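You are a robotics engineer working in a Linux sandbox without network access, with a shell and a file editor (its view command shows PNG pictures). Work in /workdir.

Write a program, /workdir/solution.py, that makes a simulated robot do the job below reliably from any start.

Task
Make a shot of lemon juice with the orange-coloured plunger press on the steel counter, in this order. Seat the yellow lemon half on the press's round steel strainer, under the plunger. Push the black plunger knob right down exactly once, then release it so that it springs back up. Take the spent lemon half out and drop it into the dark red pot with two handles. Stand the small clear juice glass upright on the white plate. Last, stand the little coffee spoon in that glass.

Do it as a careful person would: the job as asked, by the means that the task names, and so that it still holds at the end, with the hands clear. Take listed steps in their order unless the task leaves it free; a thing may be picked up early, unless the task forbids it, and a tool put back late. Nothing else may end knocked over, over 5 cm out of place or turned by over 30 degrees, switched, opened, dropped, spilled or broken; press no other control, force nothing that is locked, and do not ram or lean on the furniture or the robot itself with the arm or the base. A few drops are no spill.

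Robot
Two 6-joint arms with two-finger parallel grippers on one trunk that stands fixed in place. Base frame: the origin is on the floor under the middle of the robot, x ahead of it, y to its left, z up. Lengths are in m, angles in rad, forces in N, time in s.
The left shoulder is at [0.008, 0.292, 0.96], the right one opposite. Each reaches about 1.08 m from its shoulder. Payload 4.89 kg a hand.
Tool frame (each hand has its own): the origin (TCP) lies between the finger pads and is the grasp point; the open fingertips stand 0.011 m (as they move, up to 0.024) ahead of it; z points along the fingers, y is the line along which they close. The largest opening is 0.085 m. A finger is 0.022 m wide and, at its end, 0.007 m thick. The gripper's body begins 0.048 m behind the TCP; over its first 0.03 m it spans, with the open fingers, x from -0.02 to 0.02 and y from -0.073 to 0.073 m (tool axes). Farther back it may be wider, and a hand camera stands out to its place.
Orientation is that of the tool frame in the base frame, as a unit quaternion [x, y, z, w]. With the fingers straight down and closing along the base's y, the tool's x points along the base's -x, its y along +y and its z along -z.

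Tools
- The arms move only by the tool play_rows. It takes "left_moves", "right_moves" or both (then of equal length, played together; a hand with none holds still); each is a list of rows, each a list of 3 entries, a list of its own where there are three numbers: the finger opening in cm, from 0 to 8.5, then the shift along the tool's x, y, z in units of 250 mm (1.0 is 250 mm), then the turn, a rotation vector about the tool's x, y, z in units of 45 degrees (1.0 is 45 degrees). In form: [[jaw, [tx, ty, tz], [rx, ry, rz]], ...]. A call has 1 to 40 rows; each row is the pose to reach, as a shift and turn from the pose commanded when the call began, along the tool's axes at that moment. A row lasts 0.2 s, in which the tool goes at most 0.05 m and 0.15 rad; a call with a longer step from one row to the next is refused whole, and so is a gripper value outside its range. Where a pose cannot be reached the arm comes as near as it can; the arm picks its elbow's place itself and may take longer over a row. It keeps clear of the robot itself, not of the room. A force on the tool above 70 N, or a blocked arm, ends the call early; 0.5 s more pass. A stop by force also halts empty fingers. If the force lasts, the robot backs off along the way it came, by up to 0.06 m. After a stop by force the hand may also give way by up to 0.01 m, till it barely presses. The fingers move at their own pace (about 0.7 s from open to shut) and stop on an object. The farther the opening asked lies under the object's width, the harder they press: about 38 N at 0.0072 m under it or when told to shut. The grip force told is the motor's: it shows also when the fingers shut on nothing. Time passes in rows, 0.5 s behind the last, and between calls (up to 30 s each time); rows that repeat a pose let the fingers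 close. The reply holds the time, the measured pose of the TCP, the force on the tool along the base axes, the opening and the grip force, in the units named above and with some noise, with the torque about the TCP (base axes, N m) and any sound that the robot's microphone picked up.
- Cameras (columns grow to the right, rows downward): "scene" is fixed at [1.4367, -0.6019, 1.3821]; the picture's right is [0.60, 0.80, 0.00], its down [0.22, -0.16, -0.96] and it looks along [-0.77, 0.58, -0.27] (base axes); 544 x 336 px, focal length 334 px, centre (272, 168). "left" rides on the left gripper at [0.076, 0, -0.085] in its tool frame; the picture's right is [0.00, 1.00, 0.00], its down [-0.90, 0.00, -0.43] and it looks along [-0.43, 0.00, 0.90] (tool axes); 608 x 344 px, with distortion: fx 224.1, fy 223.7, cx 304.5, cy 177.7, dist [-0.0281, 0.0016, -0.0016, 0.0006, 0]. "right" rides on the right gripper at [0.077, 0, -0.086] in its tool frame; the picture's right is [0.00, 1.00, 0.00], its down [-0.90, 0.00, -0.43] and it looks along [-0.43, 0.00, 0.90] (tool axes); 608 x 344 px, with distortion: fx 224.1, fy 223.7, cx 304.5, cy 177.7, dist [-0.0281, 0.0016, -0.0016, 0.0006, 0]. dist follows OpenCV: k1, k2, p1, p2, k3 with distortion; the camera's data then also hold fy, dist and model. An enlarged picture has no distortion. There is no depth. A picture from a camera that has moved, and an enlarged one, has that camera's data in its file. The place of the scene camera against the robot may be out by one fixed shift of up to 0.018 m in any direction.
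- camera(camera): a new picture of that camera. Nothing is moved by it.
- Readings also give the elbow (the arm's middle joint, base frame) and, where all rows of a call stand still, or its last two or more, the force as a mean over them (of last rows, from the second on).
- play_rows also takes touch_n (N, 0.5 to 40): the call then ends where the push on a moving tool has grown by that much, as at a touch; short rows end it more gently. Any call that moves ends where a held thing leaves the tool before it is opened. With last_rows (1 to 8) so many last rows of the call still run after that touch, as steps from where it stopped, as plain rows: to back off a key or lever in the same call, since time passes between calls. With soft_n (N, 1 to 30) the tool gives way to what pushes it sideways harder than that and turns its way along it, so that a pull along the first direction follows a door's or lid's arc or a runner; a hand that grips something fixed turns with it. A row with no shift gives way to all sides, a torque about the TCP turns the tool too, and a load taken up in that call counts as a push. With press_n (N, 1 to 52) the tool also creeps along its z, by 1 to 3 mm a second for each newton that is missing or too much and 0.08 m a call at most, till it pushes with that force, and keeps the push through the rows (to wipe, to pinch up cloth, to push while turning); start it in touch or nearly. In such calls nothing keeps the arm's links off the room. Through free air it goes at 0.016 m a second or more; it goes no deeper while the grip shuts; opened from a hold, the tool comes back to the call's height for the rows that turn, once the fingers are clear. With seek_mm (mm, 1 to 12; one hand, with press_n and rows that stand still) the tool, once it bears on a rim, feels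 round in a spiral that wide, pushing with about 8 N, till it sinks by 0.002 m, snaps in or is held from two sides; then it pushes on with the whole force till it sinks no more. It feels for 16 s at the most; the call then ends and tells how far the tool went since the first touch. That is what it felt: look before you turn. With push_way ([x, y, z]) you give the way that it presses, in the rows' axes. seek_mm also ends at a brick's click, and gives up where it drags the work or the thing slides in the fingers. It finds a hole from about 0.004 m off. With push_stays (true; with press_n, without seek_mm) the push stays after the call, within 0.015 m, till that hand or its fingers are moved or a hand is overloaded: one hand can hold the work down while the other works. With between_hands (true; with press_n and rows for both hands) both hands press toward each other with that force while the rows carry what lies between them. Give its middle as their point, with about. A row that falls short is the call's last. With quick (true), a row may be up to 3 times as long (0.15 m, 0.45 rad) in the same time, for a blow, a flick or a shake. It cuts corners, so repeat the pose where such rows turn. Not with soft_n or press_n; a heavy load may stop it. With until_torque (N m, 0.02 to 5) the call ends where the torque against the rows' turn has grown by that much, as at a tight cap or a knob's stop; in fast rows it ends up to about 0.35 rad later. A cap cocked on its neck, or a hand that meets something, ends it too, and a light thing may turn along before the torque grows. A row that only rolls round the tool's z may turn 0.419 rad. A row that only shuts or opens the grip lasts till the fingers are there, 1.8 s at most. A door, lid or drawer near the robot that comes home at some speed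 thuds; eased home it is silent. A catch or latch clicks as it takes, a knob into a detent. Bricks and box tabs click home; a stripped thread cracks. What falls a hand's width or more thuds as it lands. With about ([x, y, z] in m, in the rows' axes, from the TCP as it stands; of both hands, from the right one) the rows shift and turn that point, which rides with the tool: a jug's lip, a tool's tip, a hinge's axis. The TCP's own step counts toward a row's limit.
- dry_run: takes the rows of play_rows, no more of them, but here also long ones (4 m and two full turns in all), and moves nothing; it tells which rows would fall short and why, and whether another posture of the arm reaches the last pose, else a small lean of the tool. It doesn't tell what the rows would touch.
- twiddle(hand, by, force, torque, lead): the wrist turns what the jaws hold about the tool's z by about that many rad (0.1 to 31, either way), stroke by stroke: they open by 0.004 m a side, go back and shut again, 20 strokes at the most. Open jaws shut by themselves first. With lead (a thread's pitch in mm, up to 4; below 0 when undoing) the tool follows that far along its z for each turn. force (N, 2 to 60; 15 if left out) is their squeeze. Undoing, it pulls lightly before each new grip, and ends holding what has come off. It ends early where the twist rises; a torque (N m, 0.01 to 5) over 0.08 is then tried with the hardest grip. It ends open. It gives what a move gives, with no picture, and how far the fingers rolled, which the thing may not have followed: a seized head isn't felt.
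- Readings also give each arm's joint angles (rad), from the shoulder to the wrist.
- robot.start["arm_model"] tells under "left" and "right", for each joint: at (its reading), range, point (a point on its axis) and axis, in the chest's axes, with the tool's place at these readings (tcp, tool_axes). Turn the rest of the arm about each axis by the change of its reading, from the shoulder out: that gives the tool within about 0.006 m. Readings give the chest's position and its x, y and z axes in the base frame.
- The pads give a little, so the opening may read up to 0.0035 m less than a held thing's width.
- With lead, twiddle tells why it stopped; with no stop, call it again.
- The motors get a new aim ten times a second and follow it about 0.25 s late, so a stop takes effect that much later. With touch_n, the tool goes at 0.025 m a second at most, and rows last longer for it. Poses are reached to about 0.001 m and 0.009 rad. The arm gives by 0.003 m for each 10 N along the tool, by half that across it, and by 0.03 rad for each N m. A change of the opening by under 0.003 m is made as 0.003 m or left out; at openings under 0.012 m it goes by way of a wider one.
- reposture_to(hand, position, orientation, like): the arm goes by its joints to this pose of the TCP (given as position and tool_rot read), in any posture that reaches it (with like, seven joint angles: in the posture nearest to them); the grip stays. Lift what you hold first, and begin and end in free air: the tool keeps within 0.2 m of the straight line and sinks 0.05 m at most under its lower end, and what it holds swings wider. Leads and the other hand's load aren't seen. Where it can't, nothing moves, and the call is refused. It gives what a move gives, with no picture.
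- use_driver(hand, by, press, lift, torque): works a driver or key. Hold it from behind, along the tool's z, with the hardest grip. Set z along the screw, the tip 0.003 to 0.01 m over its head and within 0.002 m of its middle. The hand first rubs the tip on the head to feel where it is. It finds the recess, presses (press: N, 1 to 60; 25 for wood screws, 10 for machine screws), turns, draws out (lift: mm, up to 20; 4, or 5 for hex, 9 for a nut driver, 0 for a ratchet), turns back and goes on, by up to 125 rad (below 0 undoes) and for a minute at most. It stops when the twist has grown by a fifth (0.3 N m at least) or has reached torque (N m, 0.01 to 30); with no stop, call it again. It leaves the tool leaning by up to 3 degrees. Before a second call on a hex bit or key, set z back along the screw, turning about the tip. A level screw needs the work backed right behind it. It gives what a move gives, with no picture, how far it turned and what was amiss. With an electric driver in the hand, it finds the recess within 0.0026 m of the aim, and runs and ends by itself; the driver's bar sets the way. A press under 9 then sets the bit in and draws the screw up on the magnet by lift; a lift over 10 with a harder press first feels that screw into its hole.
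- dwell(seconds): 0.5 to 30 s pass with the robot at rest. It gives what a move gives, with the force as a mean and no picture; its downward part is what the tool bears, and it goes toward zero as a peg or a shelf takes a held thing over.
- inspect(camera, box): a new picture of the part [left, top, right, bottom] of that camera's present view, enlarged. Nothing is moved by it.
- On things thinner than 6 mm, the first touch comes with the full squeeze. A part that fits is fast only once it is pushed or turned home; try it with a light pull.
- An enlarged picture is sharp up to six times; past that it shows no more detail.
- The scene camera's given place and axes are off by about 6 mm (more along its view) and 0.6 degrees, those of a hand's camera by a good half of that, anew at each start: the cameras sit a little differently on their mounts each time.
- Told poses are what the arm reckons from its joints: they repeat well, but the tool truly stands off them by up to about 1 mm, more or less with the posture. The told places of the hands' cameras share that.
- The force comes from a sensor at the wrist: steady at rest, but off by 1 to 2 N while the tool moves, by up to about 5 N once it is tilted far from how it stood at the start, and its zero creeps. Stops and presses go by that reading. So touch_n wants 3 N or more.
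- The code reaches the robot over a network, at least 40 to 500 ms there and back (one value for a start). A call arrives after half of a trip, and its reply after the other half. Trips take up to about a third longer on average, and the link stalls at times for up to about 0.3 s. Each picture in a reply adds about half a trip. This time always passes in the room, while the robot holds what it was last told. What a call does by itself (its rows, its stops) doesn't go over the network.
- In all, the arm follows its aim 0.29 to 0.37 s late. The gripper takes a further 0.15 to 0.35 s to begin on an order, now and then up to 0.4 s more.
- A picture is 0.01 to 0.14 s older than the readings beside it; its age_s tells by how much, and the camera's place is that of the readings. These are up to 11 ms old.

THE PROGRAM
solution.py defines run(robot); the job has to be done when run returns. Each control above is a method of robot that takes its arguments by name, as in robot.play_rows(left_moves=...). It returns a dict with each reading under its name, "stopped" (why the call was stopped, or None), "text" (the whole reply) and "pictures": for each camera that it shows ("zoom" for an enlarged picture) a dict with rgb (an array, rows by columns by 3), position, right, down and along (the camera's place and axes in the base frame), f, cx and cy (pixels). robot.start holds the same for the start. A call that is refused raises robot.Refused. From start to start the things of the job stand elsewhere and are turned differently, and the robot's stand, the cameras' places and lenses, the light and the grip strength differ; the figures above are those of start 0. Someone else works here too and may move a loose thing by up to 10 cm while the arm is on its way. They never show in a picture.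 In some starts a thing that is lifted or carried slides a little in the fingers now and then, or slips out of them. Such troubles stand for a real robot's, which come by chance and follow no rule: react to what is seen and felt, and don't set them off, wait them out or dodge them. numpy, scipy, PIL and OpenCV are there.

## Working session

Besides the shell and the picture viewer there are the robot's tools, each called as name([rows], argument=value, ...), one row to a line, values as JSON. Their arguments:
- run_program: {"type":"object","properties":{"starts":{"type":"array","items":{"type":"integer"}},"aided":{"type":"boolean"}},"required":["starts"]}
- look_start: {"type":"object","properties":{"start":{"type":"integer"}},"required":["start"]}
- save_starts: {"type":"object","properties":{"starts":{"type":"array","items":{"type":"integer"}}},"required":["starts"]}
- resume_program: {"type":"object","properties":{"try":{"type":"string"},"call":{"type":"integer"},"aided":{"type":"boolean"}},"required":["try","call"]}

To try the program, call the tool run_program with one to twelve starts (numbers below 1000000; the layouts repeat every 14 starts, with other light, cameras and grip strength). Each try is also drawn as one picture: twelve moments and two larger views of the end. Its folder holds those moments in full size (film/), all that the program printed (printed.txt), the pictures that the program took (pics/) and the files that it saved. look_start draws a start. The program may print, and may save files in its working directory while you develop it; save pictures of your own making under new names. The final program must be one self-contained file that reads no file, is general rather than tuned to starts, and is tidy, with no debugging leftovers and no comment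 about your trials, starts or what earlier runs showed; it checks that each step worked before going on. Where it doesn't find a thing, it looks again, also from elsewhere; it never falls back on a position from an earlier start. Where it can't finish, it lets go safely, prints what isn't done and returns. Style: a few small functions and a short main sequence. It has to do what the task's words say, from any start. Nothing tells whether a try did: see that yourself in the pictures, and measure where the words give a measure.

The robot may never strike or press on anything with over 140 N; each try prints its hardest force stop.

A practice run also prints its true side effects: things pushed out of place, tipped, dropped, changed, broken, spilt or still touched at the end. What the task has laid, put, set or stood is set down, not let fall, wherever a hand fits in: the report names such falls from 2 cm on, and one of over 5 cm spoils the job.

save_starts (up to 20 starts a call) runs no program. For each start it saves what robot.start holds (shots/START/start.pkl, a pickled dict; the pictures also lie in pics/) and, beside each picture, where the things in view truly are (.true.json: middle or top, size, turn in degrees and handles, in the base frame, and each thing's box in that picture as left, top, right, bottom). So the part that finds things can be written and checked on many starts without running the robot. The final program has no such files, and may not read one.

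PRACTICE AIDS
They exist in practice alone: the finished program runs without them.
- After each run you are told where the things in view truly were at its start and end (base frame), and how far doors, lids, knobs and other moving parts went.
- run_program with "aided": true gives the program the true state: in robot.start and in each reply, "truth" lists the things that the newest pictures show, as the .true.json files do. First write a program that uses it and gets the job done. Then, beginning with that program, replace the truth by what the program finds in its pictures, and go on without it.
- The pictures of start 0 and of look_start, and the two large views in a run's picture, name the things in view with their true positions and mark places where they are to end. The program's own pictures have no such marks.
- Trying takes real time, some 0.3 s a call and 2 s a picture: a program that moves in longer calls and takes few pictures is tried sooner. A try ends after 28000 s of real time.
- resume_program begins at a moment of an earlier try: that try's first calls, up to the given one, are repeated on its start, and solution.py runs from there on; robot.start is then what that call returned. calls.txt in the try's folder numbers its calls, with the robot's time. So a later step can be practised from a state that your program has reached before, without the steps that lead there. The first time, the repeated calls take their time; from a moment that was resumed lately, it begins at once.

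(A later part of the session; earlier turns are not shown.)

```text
truly, at the start (base frame, m): lemon half middle [0.645, -0.24, 0.902], turned 168.0 degrees; citrus press strainer top [0.78, -0.06, 1.034], turned 90.0 degrees; citrus press plunger middle [0.78, -0.06, 1.193], slid to -0.0 (shut 0.0, open 0.086); enamel pot middle [0.686, 0.296, 0.94], turned -161.0 degrees; small glass middle [0.797, -0.025, 0.942], turned -26.0 degrees; serving platter middle [0.684, -0.248, 0.894], turned 168.0 degrees; coffee spoon middle [0.633, -0.498, 0.885], turned -159.0 degrees
truly, at the end (base frame, m): lemon half middle [0.645, -0.24, 0.902], turned 168.0 degrees; citrus press strainer top [0.78, -0.06, 1.034], turned 90.0 degrees; citrus press plunger middle [0.78, -0.06, 1.193], slid to -0.0 (shut 0.0, open 0.086); enamel pot middle [0.686, 0.296, 0.94], turned -161.0 degrees; small glass middle [0.797, -0.025, 0.942], turned -26.0 degrees; serving platter middle [0.684, -0.248, 0.894], turned 168.0 degrees; coffee spoon middle [0.633, -0.498, 0.885], turned -159.0 degrees; slice of bread middle [0.669, -0.71, 0.907]; clay dish middle [0.92, -0.498, 0.896], turned 90.0 degrees; chopping board middle [0.67, -0.78, 0.89], turned -90.0 degrees; slice of bread middle [0.669, -0.845, 0.907]; alioli pump head middle [1.06, -0.48, 1.113], slid to -0.0 (shut 0.0, open 0.03)
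truly, parts that move: citrus press plunger slides from 0 (shut) to 86 (open) mm: -0 at the start, -0 to -0 on the way, -0 at the end; brava sauce pump head slides from 0 (shut) to 30 (open) mm: -0 at the start, -0 to -0 on the way, -0 at the end; alioli pump head slides from 0 (shut) to 30 (open) mm: -0 at the start, -0 to -0 on the way, -0 at the end; napkin drawer slides from 0 (shut) to 400 (open) mm: 0 at the start, 0 to 0 on the way, 0 at the end
 0.  -1.7  0.1] w=0.085 g=0.1   
  t=69.4 r p=[ 0.4696 -0.4     1.2996] err=[-0.4  0.  -0.4] F=[-0.1 -0.7 -0.3] w=0.085 g=0.0   
PIC 18 press r rng=0.73 score=1.62 at=[ 0.786 -0.056  0.892] err=[5.8 4.4 0. ]  
align right [-0.03  0.47 -0.01]
  t=71.2 l p=[0.4701 0.4002 1.3003] err=[0.1 0.2 0.3] F=[ 0.6 -0.3  0.9] w=0.085 g=0.0   
PIC 19 press l rng=0.80 score=1.75 at=[ 0.788 -0.059  0.892] err=[8.4 1.1 0. ]  
align left [0.61 0.17 0.23]
PIC 20 glass r rng=0.75 score=2.43 at=[ 0.793 -0.031  0.892] err=[-4.  -6.1  0. ]  
PIC 21 glass l rng=0.78 score=2.15 at=[ 0.798 -0.026  0.892] err=[ 0.6 -1.4  0. ]  
  t=76.8 r p=[ 0.4705 -0.3997  1.3003] err=[0.5 0.3 0.3] F=[-0.7 -0.5  1.1] w=0.085 g=0.1   
PIC 22 lemon r rng=0.69 score=0.02 at=[ 0.602 -0.795  0.88 ] err=  
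  t=79.7 r p=[ 0.4699 -0.4002  1.3   ] err=[-0.1 -0.2  0. ] F=[-0.2 -1.2  0.2] w=0.085 g=0.0   
PIC 23 lemon r rng=0.56 score=2.85 at=[ 0.644 -0.241  0.889] err=[-0.8 -0.7  0. ]  
  t=82.0 r p=[ 0.4704 -0.4003  1.3   ] err=[ 0.4 -0.3  0. ] F=[ 0.6 -1.3 -0.3] w=0.085 g=0.0   
PIC 24 lemon r rng=0.57 score=0.16 at=[ 0.648 -0.225  0.889] err=[ 3.4 14.9  0. ]  
  t=84.2 l p=[0.4696 0.399  1.3   ] err=[-0.4 -1.   0. ] F=[ 1.3 -0.7  0.8] w=0.085 g=0.1   
PIC 25 lemon l rng=0.68 score=0.00 at=[0.753 0.095 0.88 ] err=  
  t=88.0 r p=[ 0.4697 -0.3995  1.3001] err=[-0.3  0.5  0.1] F=[-1.  -1.   0.7] w=0.085 g=0.0   
solution.py:359: RuntimeWarning: invalid value encountered in divide
  return ndimage.gaussian_filter(slope ** 2, blur) / (ndimage.gaussian_filter(np.abs(slope) ** 2, blur) + faint ** 2)
PIC 26 spoon r rng=0.63 score=2.71 at=[ 0.567 -0.723  0.88   4.66 ] err=  WRONG
  t=96.7 r p=[ 0.4697 -0.4002  1.3   ] err=[-0.3 -0.2  0. ] F=[-0.2 -1.3  0.1] w=0.085 g=0.0   
PIC 27 spoon r rng=0.55 score=2.57 at=[ 0.535 -0.165  0.88   1.623] err=  WRONG
  t=103.4 r p=[ 0.4709 -0.4003  1.3   ] err=[ 0.9 -0.3  0. ] F=[ 0. -1.  0.] w=0.085 g=0.1   
PIC 28 spoon r rng=0.73 score=2.49 at=[0.536 0.077 0.88  4.503] err=  WRONG
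PIC 29 spoon l rng=0.57 score=2.59 at=[0.536 0.134 0.88  4.608] err=  WRONG
true spoon [ 0.633      -0.498       0.88       -2.77507351]
plan right False [57] gaps 0.063 0.208
  t=120.5 r p=[ 0.6499 -0.4781  0.9629] err=[-1.6  0.8 -0.5] F=[0.2 0.  0.9] w=0.085 g=0.0   
  t=121.5 r p=[ 0.6515 -0.479   0.9626] err=[-0.  -0.1 -0.8] F=[-0.2  0.   0. ] w=0.085 g=0.0   
PIC 30 fingers r trust=0.58 [ 4.4 -0.1 -1.5]
PIC 31 spoon r rng=0.18 score=2.89 at=[ 0.631 -0.5    0.88   3.508] err=[-2.4 -2.4  0. ]

start 20: the program ran to its end; ended at 133 s after 67 calls; force stops 0; side effects: none; picture: runs/020_start20/film.png
truly, at the start (base frame, m): lemon half middle [0.881, -0.372, 0.902], turned 22.0 degrees; citrus press strainer top [0.93, -0.11, 1.034], turned 90.0 degrees; citrus press plunger middle [0.93, -0.11, 1.193], slid to -0.0 (shut 0.0, open 0.086); enamel pot middle [0.894, 0.209, 0.94], turned 175.0 degrees; small glass middle [0.946, -0.076, 0.942], turned 37.0 degrees; serving platter middle [0.844, -0.388, 0.894], turned 22.0 degrees; coffee spoon middle [0.833, -0.577, 0.885], turned -180.0 degrees
truly, at the end (base frame, m): lemon half middle [0.881, -0.372, 0.902], turned 22.0 degrees; citrus press strainer top [0.93, -0.11, 1.034], turned 90.0 degrees; citrus press plunger middle [0.93, -0.11, 1.193], slid to -0.0 (shut 0.0, open 0.086); enamel pot middle [0.894, 0.209, 0.94], turned 175.0 degrees; small glass middle [0.946, -0.076, 0.942], turned 37.0 degrees; serving platter middle [0.844, -0.388, 0.894], turned 22.0 degrees; coffee spoon middle [0.833, -0.577, 0.885], turned -180.0 degrees; slice of bread middle [0.819, -0.76, 0.907]; clay dish middle [1.07, -0.557, 0.896], turned 90.0 degrees; chopping board middle [0.82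, -0.83, 0.89], turned -90.0 degrees; slice of bread middle [0.819, -0.895, 0.907]; toaster cancel button middle [1.036, -0.87, 0.918], slid to -0.0 (shut 0.0, open 0.002); toaster browning dial middle [1.032, -0.93, 0.918], turned to 100.0 degrees (shut 0.0, open 250.0)
truly, parts that move: citrus press plunger slides from 0 (shut) to 86 (open) mm: -0 at the start, -0 to -0 on the way, -0 at the end; napkin drawer slides from 0 (shut) to 400 (open) mm: 0 at the start, 0 to 0 on the way, 0 at the end; toaster browning dial turns from 0 (shut) to 250 (open) degrees: 100 at the start, 100 to 100 on the way, 100 at the end; toaster cancel button slides from 0 (shut) to 2 (open) mm: -0 at the start, -0 to -0 on the way, -0 at the end
.5 -1.2] w=0.0852 g=0.1   
PIC 18 press r rng=0.80 score=1.56 at=[ 0.934 -0.107  0.892] err=[4.5 2.5 0. ]  
align right [0.03 0.29 0.01]
  t=80.1 l p=[0.4702 0.4001 1.2998] err=[ 0.2  0.1 -0.2] F=[ 1.2  1.8 -0.1] w=0.0852 g=0.2   
PIC 19 press l rng=0.91 score=1.66 at=[ 0.93  -0.115  0.892] err=[ 0.3 -4.9  0. ]  
align left [-0.14  0.12 -0.07]
PIC 20 glass r rng=0.82 score=1.62 at=[ 0.941 -0.079  0.892] err=[-5.  -2.9  0. ]  
PIC 21 glass l rng=0.89 score=1.97 at=[ 0.939 -0.071  0.892] err=[-7.   5.1  0. ]  
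  t=85.5 r p=[ 0.4699 -0.3996  1.2998] err=[-0.1  0.4 -0.2] F=[-0.3 -0.2  0.4] w=0.0852 g=0.1   
PIC 22 lemon r rng=0.76 score=0.03 at=[ 0.809 -0.756  0.88 ] err=  
  t=88.3 r p=[ 0.4701 -0.4001  1.3   ] err=[ 0.1 -0.1  0. ] F=[ 0.  -0.1 -0.5] w=0.0852 g=0.0   
PIC 23 lemon r rng=0.69 score=2.82 at=[ 0.88  -0.373  0.889] err=[-0.9 -1.3  0. ]  
  t=91.0 r p=[ 0.4702 -0.3996  1.3002] err=[0.2 0.4 0.2] F=[ 0.   0.1 -0.4] w=0.0852 g=0.1   
PIC 24 lemon r rng=0.74 score=0.02 at=[ 0.96  -0.128  1.034] err=  
  t=93.3 l p=[0.4701 0.4007 1.3006] err=[0.1 0.7 0.6] F=[1.1 0.9 0. ] w=0.0852 g=0.1   
PIC 25 lemon l rng=0.60 score=0.00 at=[0.685 0.195 0.88 ] err=  
  t=97.1 r p=[ 0.47   -0.4004  1.2996] err=[ 0.  -0.4 -0.4] F=[-0.8  0.2  0.7] w=0.0852 g=0.1   
solution.py:359: RuntimeWarning: invalid value encountered in divide
  return ndimage.gaussian_filter(slope ** 2, blur) / (ndimage.gaussian_filter(np.abs(slope) ** 2, blur) + faint ** 2)
PIC 26 spoon r rng=0.68 score=2.54 at=[ 0.816 -0.569  0.88   3.089] err=[-16.8   8.5   0. ]  
  t=104.1 r p=[ 0.4699 -0.4001  1.2999] err=[-0.1 -0.1 -0.1] F=[ 0.2 -0.1 -0.8] w=0.0852 g=0.0   
PIC 27 spoon r rng=0.58 score=2.82 at=[ 0.682 -0.259  0.88   1.728] err=  WRONG
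  t=110.2 r p=[ 0.4698 -0.3993  1.3001] err=[-0.2  0.7  0.1] F=[ 0.1 -0.1 -1.7] w=0.0852 g=0.1   
PIC 28 spoon r rng=0.80 score=2.47 at=[0.681 0.115 0.88  1.728] err=  WRONG
PIC 29 spoon l rng=0.64 score=2.36 at=[0.679 0.105 0.88  1.728] err=  WRONG
true spoon [ 0.833      -0.577       0.88       -3.14159265]
plan right False [57] gaps 0.044 0.165
  t=126.5 r p=[ 0.7021 -0.5388  1.1725] err=[-0.6  0.1 -1.4] F=[ 0.4 -0.5  0.7] w=0.0852 g=0.0   
  t=130.6 r p=[ 0.8543 -0.5723  0.9634] err=[-0.6 -0.  -0. ] F=[-0.1  0.8  0.8] w=0.0852 g=0.1   
  t=131.7 r p=[ 0.8553 -0.5718  0.9632] err=[ 0.4  0.5 -0.2] F=[-0.1  0.5  0.5] w=0.0852 g=0.1   
PIC 30 fingers r trust=0.60 [ 2.3  1.  -9. ]
PIC 31 spoon r rng=0.21 score=2.60 at=[ 0.797 -0.679  0.88   6.178] err=  WRONG

start 21: the program ran to its end; ended at 118 s after 65 calls; force stops 0; side effects: none; picture: runs/020_start21/film.png
truly, at the start (base frame, m): lemon half middle [0.737, -0.219, 0.902], turned 106.0 degrees; citrus press strainer top [0.88, -0.06, 1.034], turned 90.0 degrees; citrus press plunger middle [0.88, -0.06, 1.193], slid to -0.0 (shut 0.0, open 0.086); enamel pot middle [0.796, 0.448, 0.94], turned 98.0 degrees; small glass middle [0.88, -0.06, 0.942], turned -90.0 degrees; serving platter middle [0.748, -0.258, 0.894], turned 106.0 degrees; coffee spoon middle [0.839, -0.545, 0.885], turned -131.0 degrees
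truly, at the end (base frame, m): lemon half middle [0.737, -0.219, 0.902], turned 106.0 degrees; citrus press strainer top [0.88, -0.06, 1.034], turned 90.0 degrees; citrus press plunger middle [0.88, -0.06, 1.193], slid to -0.0 (shut 0.0, open 0.086); enamel pot middle [0.796, 0.448, 0.94], turned 98.0 degrees; small glass middle [0.88, -0.06, 0.942], turned -90.0 degrees; serving platter middle [0.748, -0.258, 0.894], turned 106.0 degrees; coffee spoon middle [0.839, -0.545, 0.885], turned -131.0 degrees; clay dish middle [1.02, -0.46, 0.896], turned 90.0 degrees; slice of bread middle [0.769, -0.71, 0.907]; chopping board middle [0.77, -0.78, 0.89], turned -90.0 degrees; slice of bread middle [0.769, -0.845, 0.907]; alioli pump head middle [1.16, -0.48, 1.113], slid to -0.0 (shut 0.0, open 0.03); toaster browning dial middle [0.982, -0.88, 0.918], turned to 100.0 degrees (shut 0.0, open 250.0); brava sauce pump head middle [1.16, -0.3, 1.113], slid to -0.0 (shut 0.0, open 0.03); toaster lever middle [1.091, -0.85, 1.006], slid to -0.0 (shut 0.0, open 0.076); toaster middle [1.122, -0.85, 0.975], turned -90.0 degrees
truly, parts that move: citrus press plunger slides from 0 (shut) to 86 (open) mm: -0 at the start, -0 to -0 on the way, -0 at the end; brava sauce pump head slides from 0 (shut) to 30 (open) mm: -0 at the start, -0 to -0 on the way, -0 at the end; napkin drawer slides from 0 (shut) to 400 (open) mm: 0 at the start, 0 to 0 on the way, 0 at the end; alioli pump head slides from 0 (shut) to 30 (open) mm: -0 at the start, -0 to -0 on the way, -0 at the end; toaster browning dial turns from 0 (shut) to 250 (open) degrees: 100 at the start, 100 to 100 on the way, 100 at the end; toaster lever slides from 0 (shut) to 76 (open) mm: -0 at the start, -0 to -0 on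 the way, -0 at the end
852 g=0.0   
PIC 18 press r rng=0.78 score=1.67 at=[ 0.883 -0.057  0.892] err=[2.6 2.8 0. ]  
align right [0.21 0.11 0.07]
  t=69.6 l p=[0.4697 0.3991 1.3   ] err=[-0.3 -0.9  0. ] F=[1.3 0.  1.3] w=0.0852 g=0.0   
PIC 19 press l rng=0.84 score=1.76 at=[ 0.877 -0.062  0.892] err=[-3.  -1.9  0. ]  
align left [-0.36 -0.12 -0.15]
PIC 20 glass r rng=0.78 score=2.55 at=[ 0.884 -0.059  0.892] err=[3.7 1.4 0. ]  
PIC 21 glass l rng=0.84 score=3.13 at=[ 0.88  -0.059  0.892] err=[0.2 0.7 0. ]  
  t=74.5 r p=[ 0.4707 -0.4006  1.3001] err=[ 0.7 -0.6  0.1] F=[-0.9 -0.2  0.2] w=0.0852 g=0.0   
PIC 22 lemon r rng=0.69 score=0.02 at=[ 0.757 -0.703  0.88 ] err=  
  t=76.9 r p=[ 0.4694 -0.3992  1.3003] err=[-0.6  0.8  0.3] F=[-1.9  0.4  0.1] w=0.0852 g=0.0   
PIC 23 lemon r rng=0.62 score=2.85 at=[ 0.739 -0.22   0.889] err=[ 1.5 -0.7  0. ]  
  t=79.2 r p=[ 0.4702 -0.4004  1.2998] err=[ 0.2 -0.4 -0.2] F=[-2.9  0.6  1.1] w=0.0852 g=0.1   
PIC 24 lemon r rng=0.62 score=1.71 at=[ 0.743 -0.217  0.889] err=[6. 2. 0.]  
  t=81.4 l p=[0.4706 0.4003 1.3001] err=[0.6 0.3 0.1] F=[ 1.7 -0.9 -0.3] w=0.0852 g=0.0   
PIC 25 lemon l rng=0.54 score=0.00 at=[0.678 0.451 0.88 ] err=  
  t=84.9 r p=[ 0.4701 -0.4002  1.3007] err=[ 0.1 -0.2  0.7] F=[-0.6 -0.5 -0.1] w=0.0852 g=0.0   
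solution.py:359: RuntimeWarning: invalid value encountered in divide
  return ndimage.gaussian_filter(slope ** 2, blur) / (ndimage.gaussian_filter(np.abs(slope) ** 2, blur) + faint ** 2)
PIC 26 spoon r rng=0.68 score=2.60 at=[ 0.839 -0.545  0.88   3.979] err=[-0.4  0.4  0. ]  
  t=92.2 r p=[ 0.4698 -0.3998  1.2994] err=[-0.2  0.2 -0.6] F=[-2.4  0.   1. ] w=0.0852 g=0.1   
PIC 27 spoon r rng=0.63 score=2.64 at=[ 0.798 -0.362  0.88   0.209] err=  WRONG
  t=98.6 r p=[ 0.4699 -0.4     1.2998] err=[-0.1  0.  -0.2] F=[-2.4  1.   1. ] w=0.0852 g=0.1   
PIC 28 spoon r rng=0.66 score=2.59 at=[ 0.633 -0.061  0.88   4.555] err=  WRONG
PIC 29 spoon l rng=0.69 score=2.31 at=[0.879 0.335 0.88  2.775] err=  WRONG
true spoon [ 0.839      -0.545       0.88       -2.28638132]
plan right False [57] gaps 0.071 0.128
  t=113.3 r p=[ 0.7214 -0.5112  1.1345] err=[0.6 0.  0. ] F=[-1.9  0.7  0.4] w=0.0852 g=0.0   
  t=116.4 r p=[ 0.8443 -0.5062  0.9633] err=[-0.4  0.9 -0.1] F=[-0.8 -0.3  0.3] w=0.0852 g=0.0   
  t=117.4 r p=[ 0.8449 -0.5075  0.9632] err=[ 0.2 -0.4 -0.2] F=[-0.9 -0.6  0.7] w=0.0852 g=0.1   
PIC 30 fingers r trust=0.61 [ 0.8  1.  -0.1]
PIC 31 spoon r rng=0.18 score=2.83 at=[ 0.837 -0.549  0.88   4.032] err=[-2.4 -3.6  0. ]

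start 23: the program ran to its end; ended at 134 s after 67 calls; force stops 0; side effects: none; picture: runs/020_start23/film.png
truly, at the start (base frame, m): lemon half middle [0.896, -0.185, 0.902], turned -102.0 degrees; citrus press strainer top [0.83, 0.04, 1.034], turned 90.0 degrees; citrus press plunger middle [0.83, 0.04, 1.193], slid to -0.0 (shut 0.0, open 0.086); enamel pot middle [0.738, 0.29, 0.94], turned 166.0 degrees; small glass middle [0.83, 0.04, 0.942], turned -90.0 degrees; serving platter middle [0.904, -0.146, 0.894], turned -102.0 degrees; coffee spoon middle [0.793, -0.361, 0.885], turned -58.0 degrees
truly, at the end (base frame, m): lemon half middle [0.896, -0.185, 0.902], turned -102.0 degrees; citrus press strainer top [0.83, 0.04, 1.034], turned 90.0 degrees; citrus press plunger middle [0.83, 0.04, 1.193], slid to -0.0 (shut 0.0, open 0.086); enamel pot middle [0.738, 0.29, 0.94], turned 166.0 degrees; small glass middle [0.83, 0.04, 0.942], turned -90.0 degrees; serving platter middle [0.904, -0.146, 0.894], turned -102.0 degrees; coffee spoon middle [0.793, -0.361, 0.885], turned -58.0 degrees; clay dish middle [0.97, -0.428, 0.896], turned 90.0 degrees; slice of bread middle [0.719, -0.61, 0.907]; chopping board middle [0.72, -0.68, 0.89], turned -90.0 degrees; alioli pump head middle [1.11, -0.38, 1.113], slid to -0.0 (shut 0.0, open 0.03); brava sauce pump head middle [1.11, -0.2, 1.113], slid to -0.0 (shut 0.0, open 0.03); slice of bread middle [0.719, -0.745, 0.907]
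truly, parts that move: citrus press plunger slides from 0 (shut) to 86 (open) mm: -0 at the start, -0 to -0 on the way, -0 at the end; napkin drawer slides from 0 (shut) to 400 (open) mm: 0 at the start, 0 to 0 on the way, 0 at the end; alioli pump head slides from 0 (shut) to 30 (open) mm: -0 at the start, -0 to -0 on the way, -0 at the end; brava sauce pump head slides from 0 (shut) to 30 (open) mm: -0 at the start, -0 to -0 on the way, -0 at the end
=[ 1.5  0.5 -1. ] w=0.0853 g=0.0   
  t=80.0 l p=[0.4696 0.3998 1.3   ] err=[-0.4 -0.2  0. ] F=[ 1.8  0.4 -1.2] w=0.0853 g=0.0   
  t=81.8 l p=[0.4704 0.4001 1.2997] err=[ 0.4  0.1 -0.3] F=[ 0.6  0.  -0.9] w=0.0853 g=0.1   
PIC 19 press l rng=0.76 score=1.15 at=[0.83  0.046 0.892] err=[-0.4  5.7  0. ]  
align left [ 0.   -0.42  0.  ]
PIC 20 glass r rng=0.81 score=2.30 at=[0.829 0.034 0.892] err=[-1.  -6.4  0. ]  
PIC 21 glass l rng=0.76 score=2.65 at=[0.826 0.046 0.892] err=[-3.5  6.3  0. ]  
  t=87.4 r p=[ 0.4698 -0.3995  1.3004] err=[-0.2  0.5  0.4] F=[-0.2  1.8  1.9] w=0.0853 g=0.0   
PIC 22 lemon r rng=0.67 score=0.03 at=[ 0.738 -0.691  0.88 ] err=  
  t=90.7 r p=[ 0.4699 -0.4003  1.2999] err=[-0.1 -0.3 -0.1] F=[-0.6  1.4  1.2] w=0.0853 g=0.1   
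PIC 23 lemon r rng=0.74 score=2.85 at=[ 0.903 -0.186  0.889] err=[ 7.4 -1.3  0. ]  
PIC 24 lemon l rng=0.79 score=0.12 at=[ 0.832 -0.007  0.892] err=[-63.9 177.7   3. ]  
  t=94.3 l p=[0.4696 0.4002 1.3004] err=[-0.4  0.2  0.4] F=[ 1.1  0.4 -1. ] w=0.0853 g=0.0   
PIC 25 lemon l rng=0.55 score=0.03 at=[0.667 0.354 0.88 ] err=  
  t=97.5 r p=[ 0.4703 -0.4     1.2999] err=[ 0.3  0.  -0.1] F=[-0.3  2.1  2. ] w=0.0853 g=0.1   
solution.py:359: RuntimeWarning: invalid value encountered in divide
  return ndimage.gaussian_filter(slope ** 2, blur) / (ndimage.gaussian_filter(np.abs(slope) ** 2, blur) + faint ** 2)
PIC 26 spoon r rng=0.62 score=2.96 at=[ 0.755 -0.534  0.88   0.   ] err=  WRONG
  t=104.4 r p=[ 0.4699 -0.3997  1.3   ] err=[-0.1  0.3  0. ] F=[-1.1  1.4  1.5] w=0.0853 g=0.0   
PIC 27 spoon r rng=0.79 score=2.44 at=[ 0.982 -0.241  0.88   3.665] err=  WRONG
  t=112.0 l p=[0.4702 0.4001 1.2998] err=[ 0.2  0.1 -0.2] F=[ 0.5  0.  -0.9] w=0.0853 g=0.1   
PIC 28 spoon l rng=0.89 score=2.57 at=[ 0.91  -0.086  0.889  2.251] err=  WRONG
  t=117.9 l p=[0.4707 0.4001 1.3004] err=[0.7 0.1 0.4] F=[ 1.3  0.1 -0.6] w=0.0853 g=0.1   
PIC 29 spoon l rng=0.75 score=2.61 at=[0.952 0.361 0.88  2.409] err=  WRONG
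true spoon [ 0.793      -0.361       0.88       -1.01229097]
plan right False [-57] gaps 0.051 0.182
  t=128.6 r p=[ 0.6881 -0.3818  1.0833] err=[ 0.2 -0.5 -0.7] F=[-0.2 -0.2  0.4] w=0.0853 g=0.1   
  t=131.1 r p=[ 0.7435 -0.3248  0.9642] err=[-0.1  0.2  0.8] F=[-0.3 -0.3  0.4] w=0.0853 g=0.0   
  t=132.3 r p=[ 0.7434 -0.3251  0.9635] err=[-0.2 -0.1  0.1] F=[-0.6  0.   0.7] w=0.0853 g=0.1   
PIC 30 fingers r trust=0.50 [-1.5 -2.3 -1.4]
PIC 31 spoon r rng=0.22 score=2.77 at=[ 0.793 -0.361  0.88   5.288] err=[0. 0. 0.]

start 24: the program ran to its end; ended at 121 s after 65 calls; force stops 0; side effects: none; picture: runs/020_start24/film.png
truly, at the start (base frame, m): lemon half middle [1.021, -0.218, 0.902], turned 9.0 degrees; citrus press strainer top [0.93, -0.01, 1.034], turned 90.0 degrees; citrus press plunger middle [0.93, -0.01, 1.193], slid to -0.0 (shut 0.0, open 0.086); enamel pot middle [0.866, 0.32, 0.94], turned -103.0 degrees; small glass middle [0.93, -0.01, 0.942], turned -90.0 degrees; serving platter middle [0.982, -0.225, 0.894], turned 9.0 degrees; coffee spoon middle [0.894, -0.508, 0.885], turned 38.0 degrees
truly, at the end (base frame, m): lemon half middle [1.021, -0.218, 0.902], turned 9.0 degrees; citrus press strainer top [0.93, -0.01, 1.034], turned 90.0 degrees; citrus press plunger middle [0.93, -0.01, 1.193], slid to -0.0 (shut 0.0, open 0.086); enamel pot middle [0.866, 0.32, 0.94], turned -103.0 degrees; small glass middle [0.93, -0.01, 0.942], turned -90.0 degrees; serving platter middle [0.982, -0.225, 0.894], turned 9.0 degrees; coffee spoon middle [0.894, -0.508, 0.885], turned 38.0 degrees; slice of bread middle [0.819, -0.66, 0.907]; chopping board middle [0.82, -0.73, 0.89], turned -90.0 degrees; clay dish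 middle [1.07, -0.456, 0.896], turned 90.0 degrees; slice of bread middle [0.819, -0.795, 0.907]; toaster browning dial middle [1.032, -0.83, 0.918], turned to 100.0 degrees (shut 0.0, open 250.0); toaster lever middle [1.141, -0.8, 1.006], slid to -0.0 (shut 0.0, open 0.076); alioli pump head middle [1.21, -0.43, 1.113], slid to -0.0 (shut 0.0, open 0.03); toaster middle [1.172, -0.8, 0.975], turned -90.0 degrees
truly, parts that move: citrus press plunger slides from 0 (shut) to 86 (open) mm: -0 at the start, -0 to -0 on the way, -0 at the end; napkin drawer slides from 0 (shut) to 400 (open) mm: 0 at the start, 0 to 0 on the way, 0 at the end; toaster browning dial turns from 0 (shut) to 250 (open) degrees: 100 at the start, 100 to 100 on the way, 100 at the end; toaster lever slides from 0 (shut) to 76 (open) mm: -0 at the start, -0 to -0 on the way, -0 at the end; alioli pump head slides from 0 (shut) to 30 (open) mm: -0 at the start, -0 to -0 on the way, -0 at the end
 18 press r rng=0.83 score=1.78 at=[ 0.925 -0.018  0.892] err=[-4.5 -7.7  0. ]  
align right [-0.14 -0.51 -0.05]
  t=71.9 l p=[0.4701 0.3997 1.3002] err=[ 0.1 -0.3  0.2] F=[-2.9 -1.8 -0.8] w=0.0853 g=0.1   
PIC 19 press l rng=0.85 score=1.54 at=[ 0.931 -0.013  0.892] err=[ 0.9 -2.9  0. ]  
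align left [-0.32  0.04 -0.13]
PIC 20 glass r rng=0.85 score=1.78 at=[0.944 0.    0.892] err=[13.8 10.4  0. ]  
PIC 21 glass l rng=0.85 score=2.17 at=[ 0.93  -0.008  0.892] err=[0.3 1.9 0. ]  
  t=77.0 r p=[ 0.4701 -0.3995  1.3007] err=[0.1 0.5 0.7] F=[-0.1  1.4  0.7] w=0.0853 g=0.0   
PIC 22 lemon r rng=0.69 score=0.07 at=[ 0.81 -0.65  0.88] err=  
  t=79.6 r p=[ 0.4698 -0.4007  1.2997] err=[-0.2 -0.7 -0.3] F=[ 1.5  1.7 -0.7] w=0.0853 g=0.2   
PIC 23 lemon r rng=0.82 score=2.82 at=[ 1.025 -0.217  0.889] err=[4.4 0.8 0. ]  
  t=81.8 r p=[ 0.4697 -0.3992  1.2996] err=[-0.3  0.8 -0.4] F=[ 1.9  1.3 -0.9] w=0.0853 g=0.0   
PIC 24 lemon r rng=0.87 score=0.04 at=[ 1.071 -0.165  0.88 ] err=[50.4 52.8 -9. ]  
  t=84.3 l p=[0.4701 0.3999 1.3   ] err=[ 0.1 -0.1  0. ] F=[-1.6 -2.4  0.8] w=0.0853 g=0.0   
PIC 25 lemon l rng=0.61 score=0.04 at=[0.754 0.279 0.88 ] err=  
  t=87.7 r p=[ 0.47   -0.4007  1.3006] err=[ 0.  -0.7  0.6] F=[-0.2  1.6  0. ] w=0.0853 g=0.0   
solution.py:359: RuntimeWarning: invalid value encountered in divide
  return ndimage.gaussian_filter(slope ** 2, blur) / (ndimage.gaussian_filter(np.abs(slope) ** 2, blur) + faint ** 2)
PIC 26 spoon r rng=0.70 score=2.68 at=[ 0.849 -0.582  0.88   0.052] err=[-44.5 -73.7   0. ]  WRONG
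  t=95.3 r p=[ 0.4703 -0.3998  1.2997] err=[ 0.3  0.2 -0.3] F=[ 1.3  1.6 -0.7] w=0.0853 g=0.1   
PIC 27 spoon r rng=0.58 score=2.66 at=[ 0.685 -0.244  0.88   4.608] err=  WRONG
  t=101.2 r p=[ 0.4697 -0.3992  1.2994] err=[-0.3  0.8 -0.6] F=[ 2.1  1.4 -0.9] w=0.0853 g=0.1   
PIC 28 spoon r rng=0.69 score=2.54 at=[ 0.684 -0.039  0.88   4.555] err=  WRONG
PIC 29 spoon l rng=0.57 score=2.46 at=[0.685 0.29  0.88  1.676] err=  WRONG
true spoon [ 0.894      -0.508       0.88        0.66322512]
plan right False [-57] gaps 0.036 0.175
  t=115.9 r p=[ 0.7194 -0.5264  1.1239] err=[-0.9 -0.7 -1. ] F=[ 0.6  1.3 -0.2] w=0.0853 g=0.1   
  t=118.9 r p=[ 0.8319 -0.5329  0.9629] err=[-0.7  0.1 -0.5] F=[0.5 0.8 0.5] w=0.0853 g=0.1   
  t=119.9 r p=[ 0.8331 -0.5338  0.9635] err=[ 0.5 -0.8  0.1] F=[0.2 0.5 0. ] w=0.0853 g=0.1   
PIC 30 fingers r trust=0.63 [-1.5 -4.  -1.2]
PIC 31 spoon r rng=0.22 score=2.91 at=[ 0.892 -0.51   0.88   0.628] err=[-2.4 -2.4  0. ]

start 26: the program ran to its end; ended at 129 s after 67 calls; force stops 0; side effects: none; picture: runs/020_start26/film.png
truly, at the start (base frame, m): lemon half middle [0.84, -0.114, 0.902], turned 82.0 degrees; citrus press strainer top [0.93, 0.09, 1.034], turned 90.0 degrees; citrus press plunger middle [0.93, 0.09, 1.193], slid to -0.0 (shut 0.0, open 0.086); enamel pot middle [0.957, 0.464, 0.94], turned -159.0 degrees; small glass middle [0.891, 0.097, 0.942], turned -109.0 degrees; serving platter middle [0.834, -0.154, 0.894], turned 82.0 degrees; coffee spoon middle [0.95, -0.474, 0.885], turned 89.0 degrees
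truly, at the end (base frame, m): lemon half middle [0.84, -0.114, 0.902], turned 82.0 degrees; citrus press strainer top [0.93, 0.09, 1.034], turned 90.0 degrees; citrus press plunger middle [0.93, 0.09, 1.193], slid to -0.0 (shut 0.0, open 0.086); enamel pot middle [0.957, 0.464, 0.94], turned -159.0 degrees; small glass middle [0.891, 0.097, 0.942], turned -109.0 degrees; serving platter middle [0.834, -0.154, 0.894], turned 82.0 degrees; coffee spoon middle [0.95, -0.474, 0.885], turned 89.0 degrees; slice of bread middle [0.819, -0.56, 0.907]; chopping board middle [0.82, -0.63, 0.89], turned -90.0 degrees; toaster cancel button middle [1.035, -0.67, 0.918], slid to -0.0 (shut 0.0, open 0.002); slice of bread middle [0.819, -0.695, 0.907]; toaster browning dial middle [1.032, -0.73, 0.918], turned to 100.0 degrees (shut 0.0, open 250.0); clay dish middle [1.07, -0.296, 0.896], turned 90.0 degrees; toaster middle [1.172, -0.7, 0.975], turned -90.0 degrees; toaster cord middle [1.27, -0.534, 0.893]; alioli pump head middle [1.21, -0.33, 1.113], slid to -0.0 (shut 0.0, open 0.03)
truly, parts that move: citrus press plunger slides from 0 (shut) to 86 (open) mm: -0 at the start, -0 to -0 on the way, -0 at the end; napkin drawer slides from 0 (shut) to 400 (open) mm: 0 at the start, 0 to 0 on the way, 0 at the end; alioli pump head slides from 0 (shut) to 30 (open) mm: -0 at the start, -0 to -0 on the way, -0 at the end; toaster cancel button slides from 0 (shut) to 2 (open) mm: -0 at the start, -0 to -0 on the way, -0 at the end; toaster browning dial turns from 0 (shut) to 250 (open) degrees: 100 at the start, 100 to 100 on the way, 100 at the end
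4 1.3004] err=[-0.1  0.4  0.4] F=[1.2 0.  0.9] w=0.0852 g=0.0   
  t=75.5 l p=[0.47   0.4005 1.3003] err=[0.  0.5 0.3] F=[ 0.9 -0.1  0.9] w=0.0852 g=0.1   
  t=76.9 l p=[0.4701 0.3992 1.2998] err=[ 0.1 -0.8 -0.2] F=[1.  0.  1.1] w=0.0852 g=0.1   
PIC 19 press l rng=0.79 score=1.90 at=[0.927 0.092 0.892] err=[-2.7  2.1  0. ]  
align left [ 0.04 -0.14  0.01]
PIC 20 glass l rng=0.76 score=3.08 at=[0.888 0.097 0.892] err=[-3.   0.4  0. ]  
PIC 21 glass l rng=0.76 score=3.08 at=[0.888 0.098 0.892] err=[-3.   1.1  0. ]  
  t=82.4 r p=[ 0.4698 -0.3996  1.3009] err=[-0.2  0.4  0.9] F=[ 0.4  0.5 -1.1] w=0.0852 g=0.1   
PIC 22 lemon r rng=0.65 score=0.04 at=[ 0.808 -0.538  0.88 ] err=  
  t=85.3 r p=[ 0.4704 -0.4007  1.3   ] err=[ 0.4 -0.7  0. ] F=[-0.4  0.2 -1.5] w=0.0852 g=0.0   
PIC 23 lemon r rng=0.72 score=2.73 at=[ 0.838 -0.114  0.889] err=[-1.6  0.   0. ]  
PIC 24 lemon l rng=0.79 score=0.20 at=[ 0.801 -0.054  0.908] err=[-38.8  60.5  18.8]  
  t=89.0 l p=[0.47   0.4004 1.3004] err=[0.  0.4 0.4] F=[0.9 0.3 0.4] w=0.0852 g=0.0   
PIC 25 lemon l rng=0.72 score=0.00 at=[0.907 0.517 0.88 ] err=  
  t=92.0 r p=[ 0.4699 -0.3998  1.2995] err=[-0.1  0.2 -0.5] F=[ 0.6  0.6 -1.2] w=0.0852 g=0.0   
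solution.py:359: RuntimeWarning: invalid value encountered in divide
  return ndimage.gaussian_filter(slope ** 2, blur) / (ndimage.gaussian_filter(np.abs(slope) ** 2, blur) + faint ** 2)
PIC 26 spoon r rng=0.67 score=3.08 at=[ 0.847 -0.474  0.88   0.   ] err=  WRONG
  t=98.3 r p=[ 0.4697 -0.3999  1.2999] err=[-0.3  0.1 -0.1] F=[-0.3  0.8 -1.2] w=0.0852 g=0.0   
PIC 27 spoon r rng=0.69 score=2.44 at=[ 0.681 -0.034  0.88   4.555] err=  WRONG
  t=104.9 l p=[0.4704 0.4005 1.2993] err=[ 0.4  0.5 -0.7] F=[ 0.8 -0.1  1.5] w=0.0852 g=0.0   
PIC 28 spoon l rng=0.68 score=2.63 at=[0.68  0.05  0.88  1.728] err=  WRONG
  t=112.3 l p=[0.4696 0.3991 1.3005] err=[-0.4 -0.9  0.5] F=[0.9 0.7 0.4] w=0.0852 g=0.1   
PIC 29 spoon l rng=0.59 score=2.69 at=[0.68  0.6   0.88  4.555] err=  WRONG
true spoon [ 0.95       -0.474       0.88        1.55334303]
plan right False [57] gaps 0.029 0.125
  t=121.5 r p=[ 0.707  -0.5097  1.2237] err=[ 0.6  1.2 -1.2] F=[-0.5  0.5 -0.3] w=0.0852 g=0.0   
  t=126.9 r p=[ 0.9216 -0.5172  0.9652] err=[-0.1  0.2  0.6] F=[0.1 0.5 0.2] w=0.0852 g=0.0   
  t=128.0 r p=[ 0.9217 -0.5172  0.9639] err=[-0.   0.2 -0.7] F=[0.  0.4 0. ] w=0.0852 g=0.0   
PIC 30 fingers r trust=0.47 [-2.8 -1.9  0.1]
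PIC 31 spoon r rng=0.18 score=2.49 at=[ 0.846 -0.476  0.88   3.089] err=  WRONG

start 27: the program ran to its end; ended at 114 s after 68 calls; force stops 0; side effects: none; picture: runs/020_start27/film.png
truly, at the start (base frame, m): lemon half middle [0.806, -0.121, 0.902], turned -162.0 degrees; citrus press strainer top [0.93, 0.09, 1.034], turned 90.0 degrees; citrus press plunger middle [0.93, 0.09, 1.193], slid to -0.0 (shut 0.0, open 0.086); enamel pot middle [0.956, 0.396, 0.94], turned 1.0 degrees; small glass middle [0.896, 0.075, 0.942], turned 98.0 degrees; serving platter middle [0.844, -0.109, 0.894], turned -162.0 degrees; coffee spoon middle [0.901, -0.382, 0.885], turned -116.0 degrees
truly, at the end (base frame, m): lemon half middle [0.806, -0.121, 0.902], turned -162.0 degrees; citrus press strainer top [0.93, 0.09, 1.034], turned 90.0 degrees; citrus press plunger middle [0.93, 0.09, 1.193], slid to -0.0 (shut 0.0, open 0.086); enamel pot middle [0.956, 0.396, 0.94], turned 1.0 degrees; small glass middle [0.896, 0.075, 0.942], turned 98.0 degrees; serving platter middle [0.844, -0.109, 0.894], turned -162.0 degrees; coffee spoon middle [0.901, -0.382, 0.885], turned -116.0 degrees; clay dish middle [1.07, -0.371, 0.896], turned 90.0 degrees; slice of bread middle [0.819, -0.56, 0.907]; chopping board middle [0.82, -0.63, 0.89], turned -90.0 degrees; alioli pump head middle [1.21, -0.33, 1.113], slid to -0.0 (shut 0.0, open 0.03); slice of bread middle [0.819, -0.695, 0.907]; toaster browning dial middle [1.032, -0.73, 0.918], turned to 100.0 degrees (shut 0.0, open 250.0); toaster cord middle [1.27, -0.534, 0.893]; toaster lever middle [1.141, -0.7, 1.006], slid to -0.0 (shut 0.0, open 0.076); toaster plug middle [1.316, -0.49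, 0.968], turned -90.0 degrees
truly, parts that move: citrus press plunger slides from 0 (shut) to 86 (open) mm: -0 at the start, -0 to -0 on the way, -0 at the end; heat lamp switch turns from -30 (shut) to 30 (open) degrees: -30 at the start, -30 to -30 on the way, -30 at the end; napkin drawer slides from 0 (shut) to 400 (open) mm: 0 at the start, 0 to 0 on the way, 0 at the end; alioli pump head slides from 0 (shut) to 30 (open) mm: -0 at the start, -0 to -0 on the way, -0 at the end; toaster browning dial turns from 0 (shut) to 250 (open) degrees: 100 at the start, 100 to 100 on the way, 100 at the end; toaster lever slides from 0 (shut) to 76 (open) mm: -0 at the start, -0 to -0 on the way, -0 at the end
  0.  -0.2] w=0.0853 g=0.1   
  t=66.6 l p=[0.4697 0.4005 1.3   ] err=[-0.3  0.5  0. ] F=[ 0.  -0.1  0.2] w=0.0853 g=0.0   
PIC 19 press l rng=0.79 score=1.73 at=[0.924 0.093 0.892] err=[-6.5  2.9  0. ]  
align left [-0.24 -0.35 -0.09]
PIC 20 glass l rng=0.78 score=2.35 at=[0.891 0.08  0.892] err=[-4.9  5.2  0. ]  
PIC 21 glass l rng=0.78 score=2.42 at=[0.894 0.077 0.892] err=[-1.6  2.5  0. ]  
  t=71.0 r p=[ 0.4704 -0.4003  1.3007] err=[ 0.4 -0.3  0.7] F=[ 0.9  0.3 -0.6] w=0.0853 g=0.0   
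PIC 22 lemon r rng=0.66 score=0.08 at=[ 0.81  -0.541  0.88 ] err=  
  t=73.5 r p=[ 0.4694 -0.3992  1.2999] err=[-0.6  0.8 -0.1] F=[ 1.9 -0.3  0.4] w=0.0853 g=0.2   
PIC 23 lemon r rng=0.71 score=2.78 at=[ 0.807 -0.121  0.889] err=[ 1.2 -0.2  0. ]  
PIC 24 lemon l rng=0.77 score=0.10 at=[ 0.747 -0.069  0.907] err=[-58.5  52.1  17.8]  
  t=76.5 l p=[0.4702 0.3995 1.2998] err=[ 0.2 -0.5 -0.2] F=[-0.3  0.8 -0.2] w=0.0853 g=0.2   
PIC 25 lemon l rng=0.73 score=0.00 at=[0.923 0.489 0.88 ] err=  
  t=78.8 r p=[ 0.4698 -0.4008  1.3001] err=[-0.2 -0.8  0.1] F=[ 1.   0.9 -0.6] w=0.0853 g=0.1   
solution.py:359: RuntimeWarning: invalid value encountered in divide
  return ndimage.gaussian_filter(slope ** 2, blur) / (ndimage.gaussian_filter(np.abs(slope) ** 2, blur) + faint ** 2)
PIC 26 spoon r rng=0.68 score=3.01 at=[ 0.849 -0.477  0.88   0.   ] err=  WRONG
  t=84.8 r p=[ 0.4697 -0.3996  1.3001] err=[-0.3  0.4  0.1] F=[ 0.9  0.2 -0.2] w=0.0853 g=0.1   
PIC 27 spoon r rng=0.76 score=2.60 at=[ 0.923 -0.195  0.88   0.471] err=  WRONG
  t=91.2 l p=[0.4701 0.4004 1.2995] err=[ 0.1  0.4 -0.5] F=[-0.2 -0.1  0. ] w=0.0853 g=0.1   
PIC 28 spoon l rng=0.72 score=2.56 at=[ 0.681 -0.012  0.88   4.555] err=  WRONG
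  t=97.5 l p=[0.4699 0.3995 1.3002] err=[-0.1 -0.5  0.2] F=[-0.4  0.7  0.1] w=0.0853 g=0.0   
PIC 29 spoon l rng=0.59 score=2.28 at=[0.682 0.599 0.88  4.608] err=  WRONG
true spoon [ 0.901      -0.382       0.88       -2.02458193]
plan right False [57] gaps 0.071 0.125
  t=106.2 r p=[ 0.6891 -0.4408  1.2269] err=[ 0.9  1.5 -1.1] F=[-0.3  0.6 -0.1] w=0.0853 g=0.0   
  t=111.3 r p=[ 0.885  -0.3568  0.9923] err=[-0.3 -0.7  0.9] F=[0.  0.6 0.1] w=0.0853 g=0.1   
  t=112.4 r p=[ 0.8959 -0.3426  0.9626] err=[-0.6 -0.1 -0.8] F=[-0.5  0.1 -0.7] w=0.0853 g=0.0   
  t=113.2 r p=[ 0.8972 -0.3429  0.9634] err=[ 0.7 -0.4 -0. ] F=[ 0.1  0.1 -0.7] w=0.0853 g=0.0   
PIC 30 fingers r trust=0.54 [ 0.4 -0.7 -4.8]
PIC 31 spoon r rng=0.18 score=2.48 at=[ 0.901 -0.383  0.88   4.241] err=[ 0.  -1.2  0. ]
```

```bash
cd /workdir; for d in runs/020_*; do echo $d $(stat -c '%y' $d/printed.txt | cut -c12-19); done
```

```text
runs/020_start14 18:41:59
runs/020_start15 18:42:01
runs/020_start16 18:41:32
runs/020_start17 18:41:45
runs/020_start18 18:40:55
runs/020_start19 18:42:26
runs/020_start20 18:42:49
runs/020_start21 18:42:19
runs/020_start23 18:42:26
runs/020_start24 18:41:16
runs/020_start26 18:41:52
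runs/020_start27 18:42:00
```

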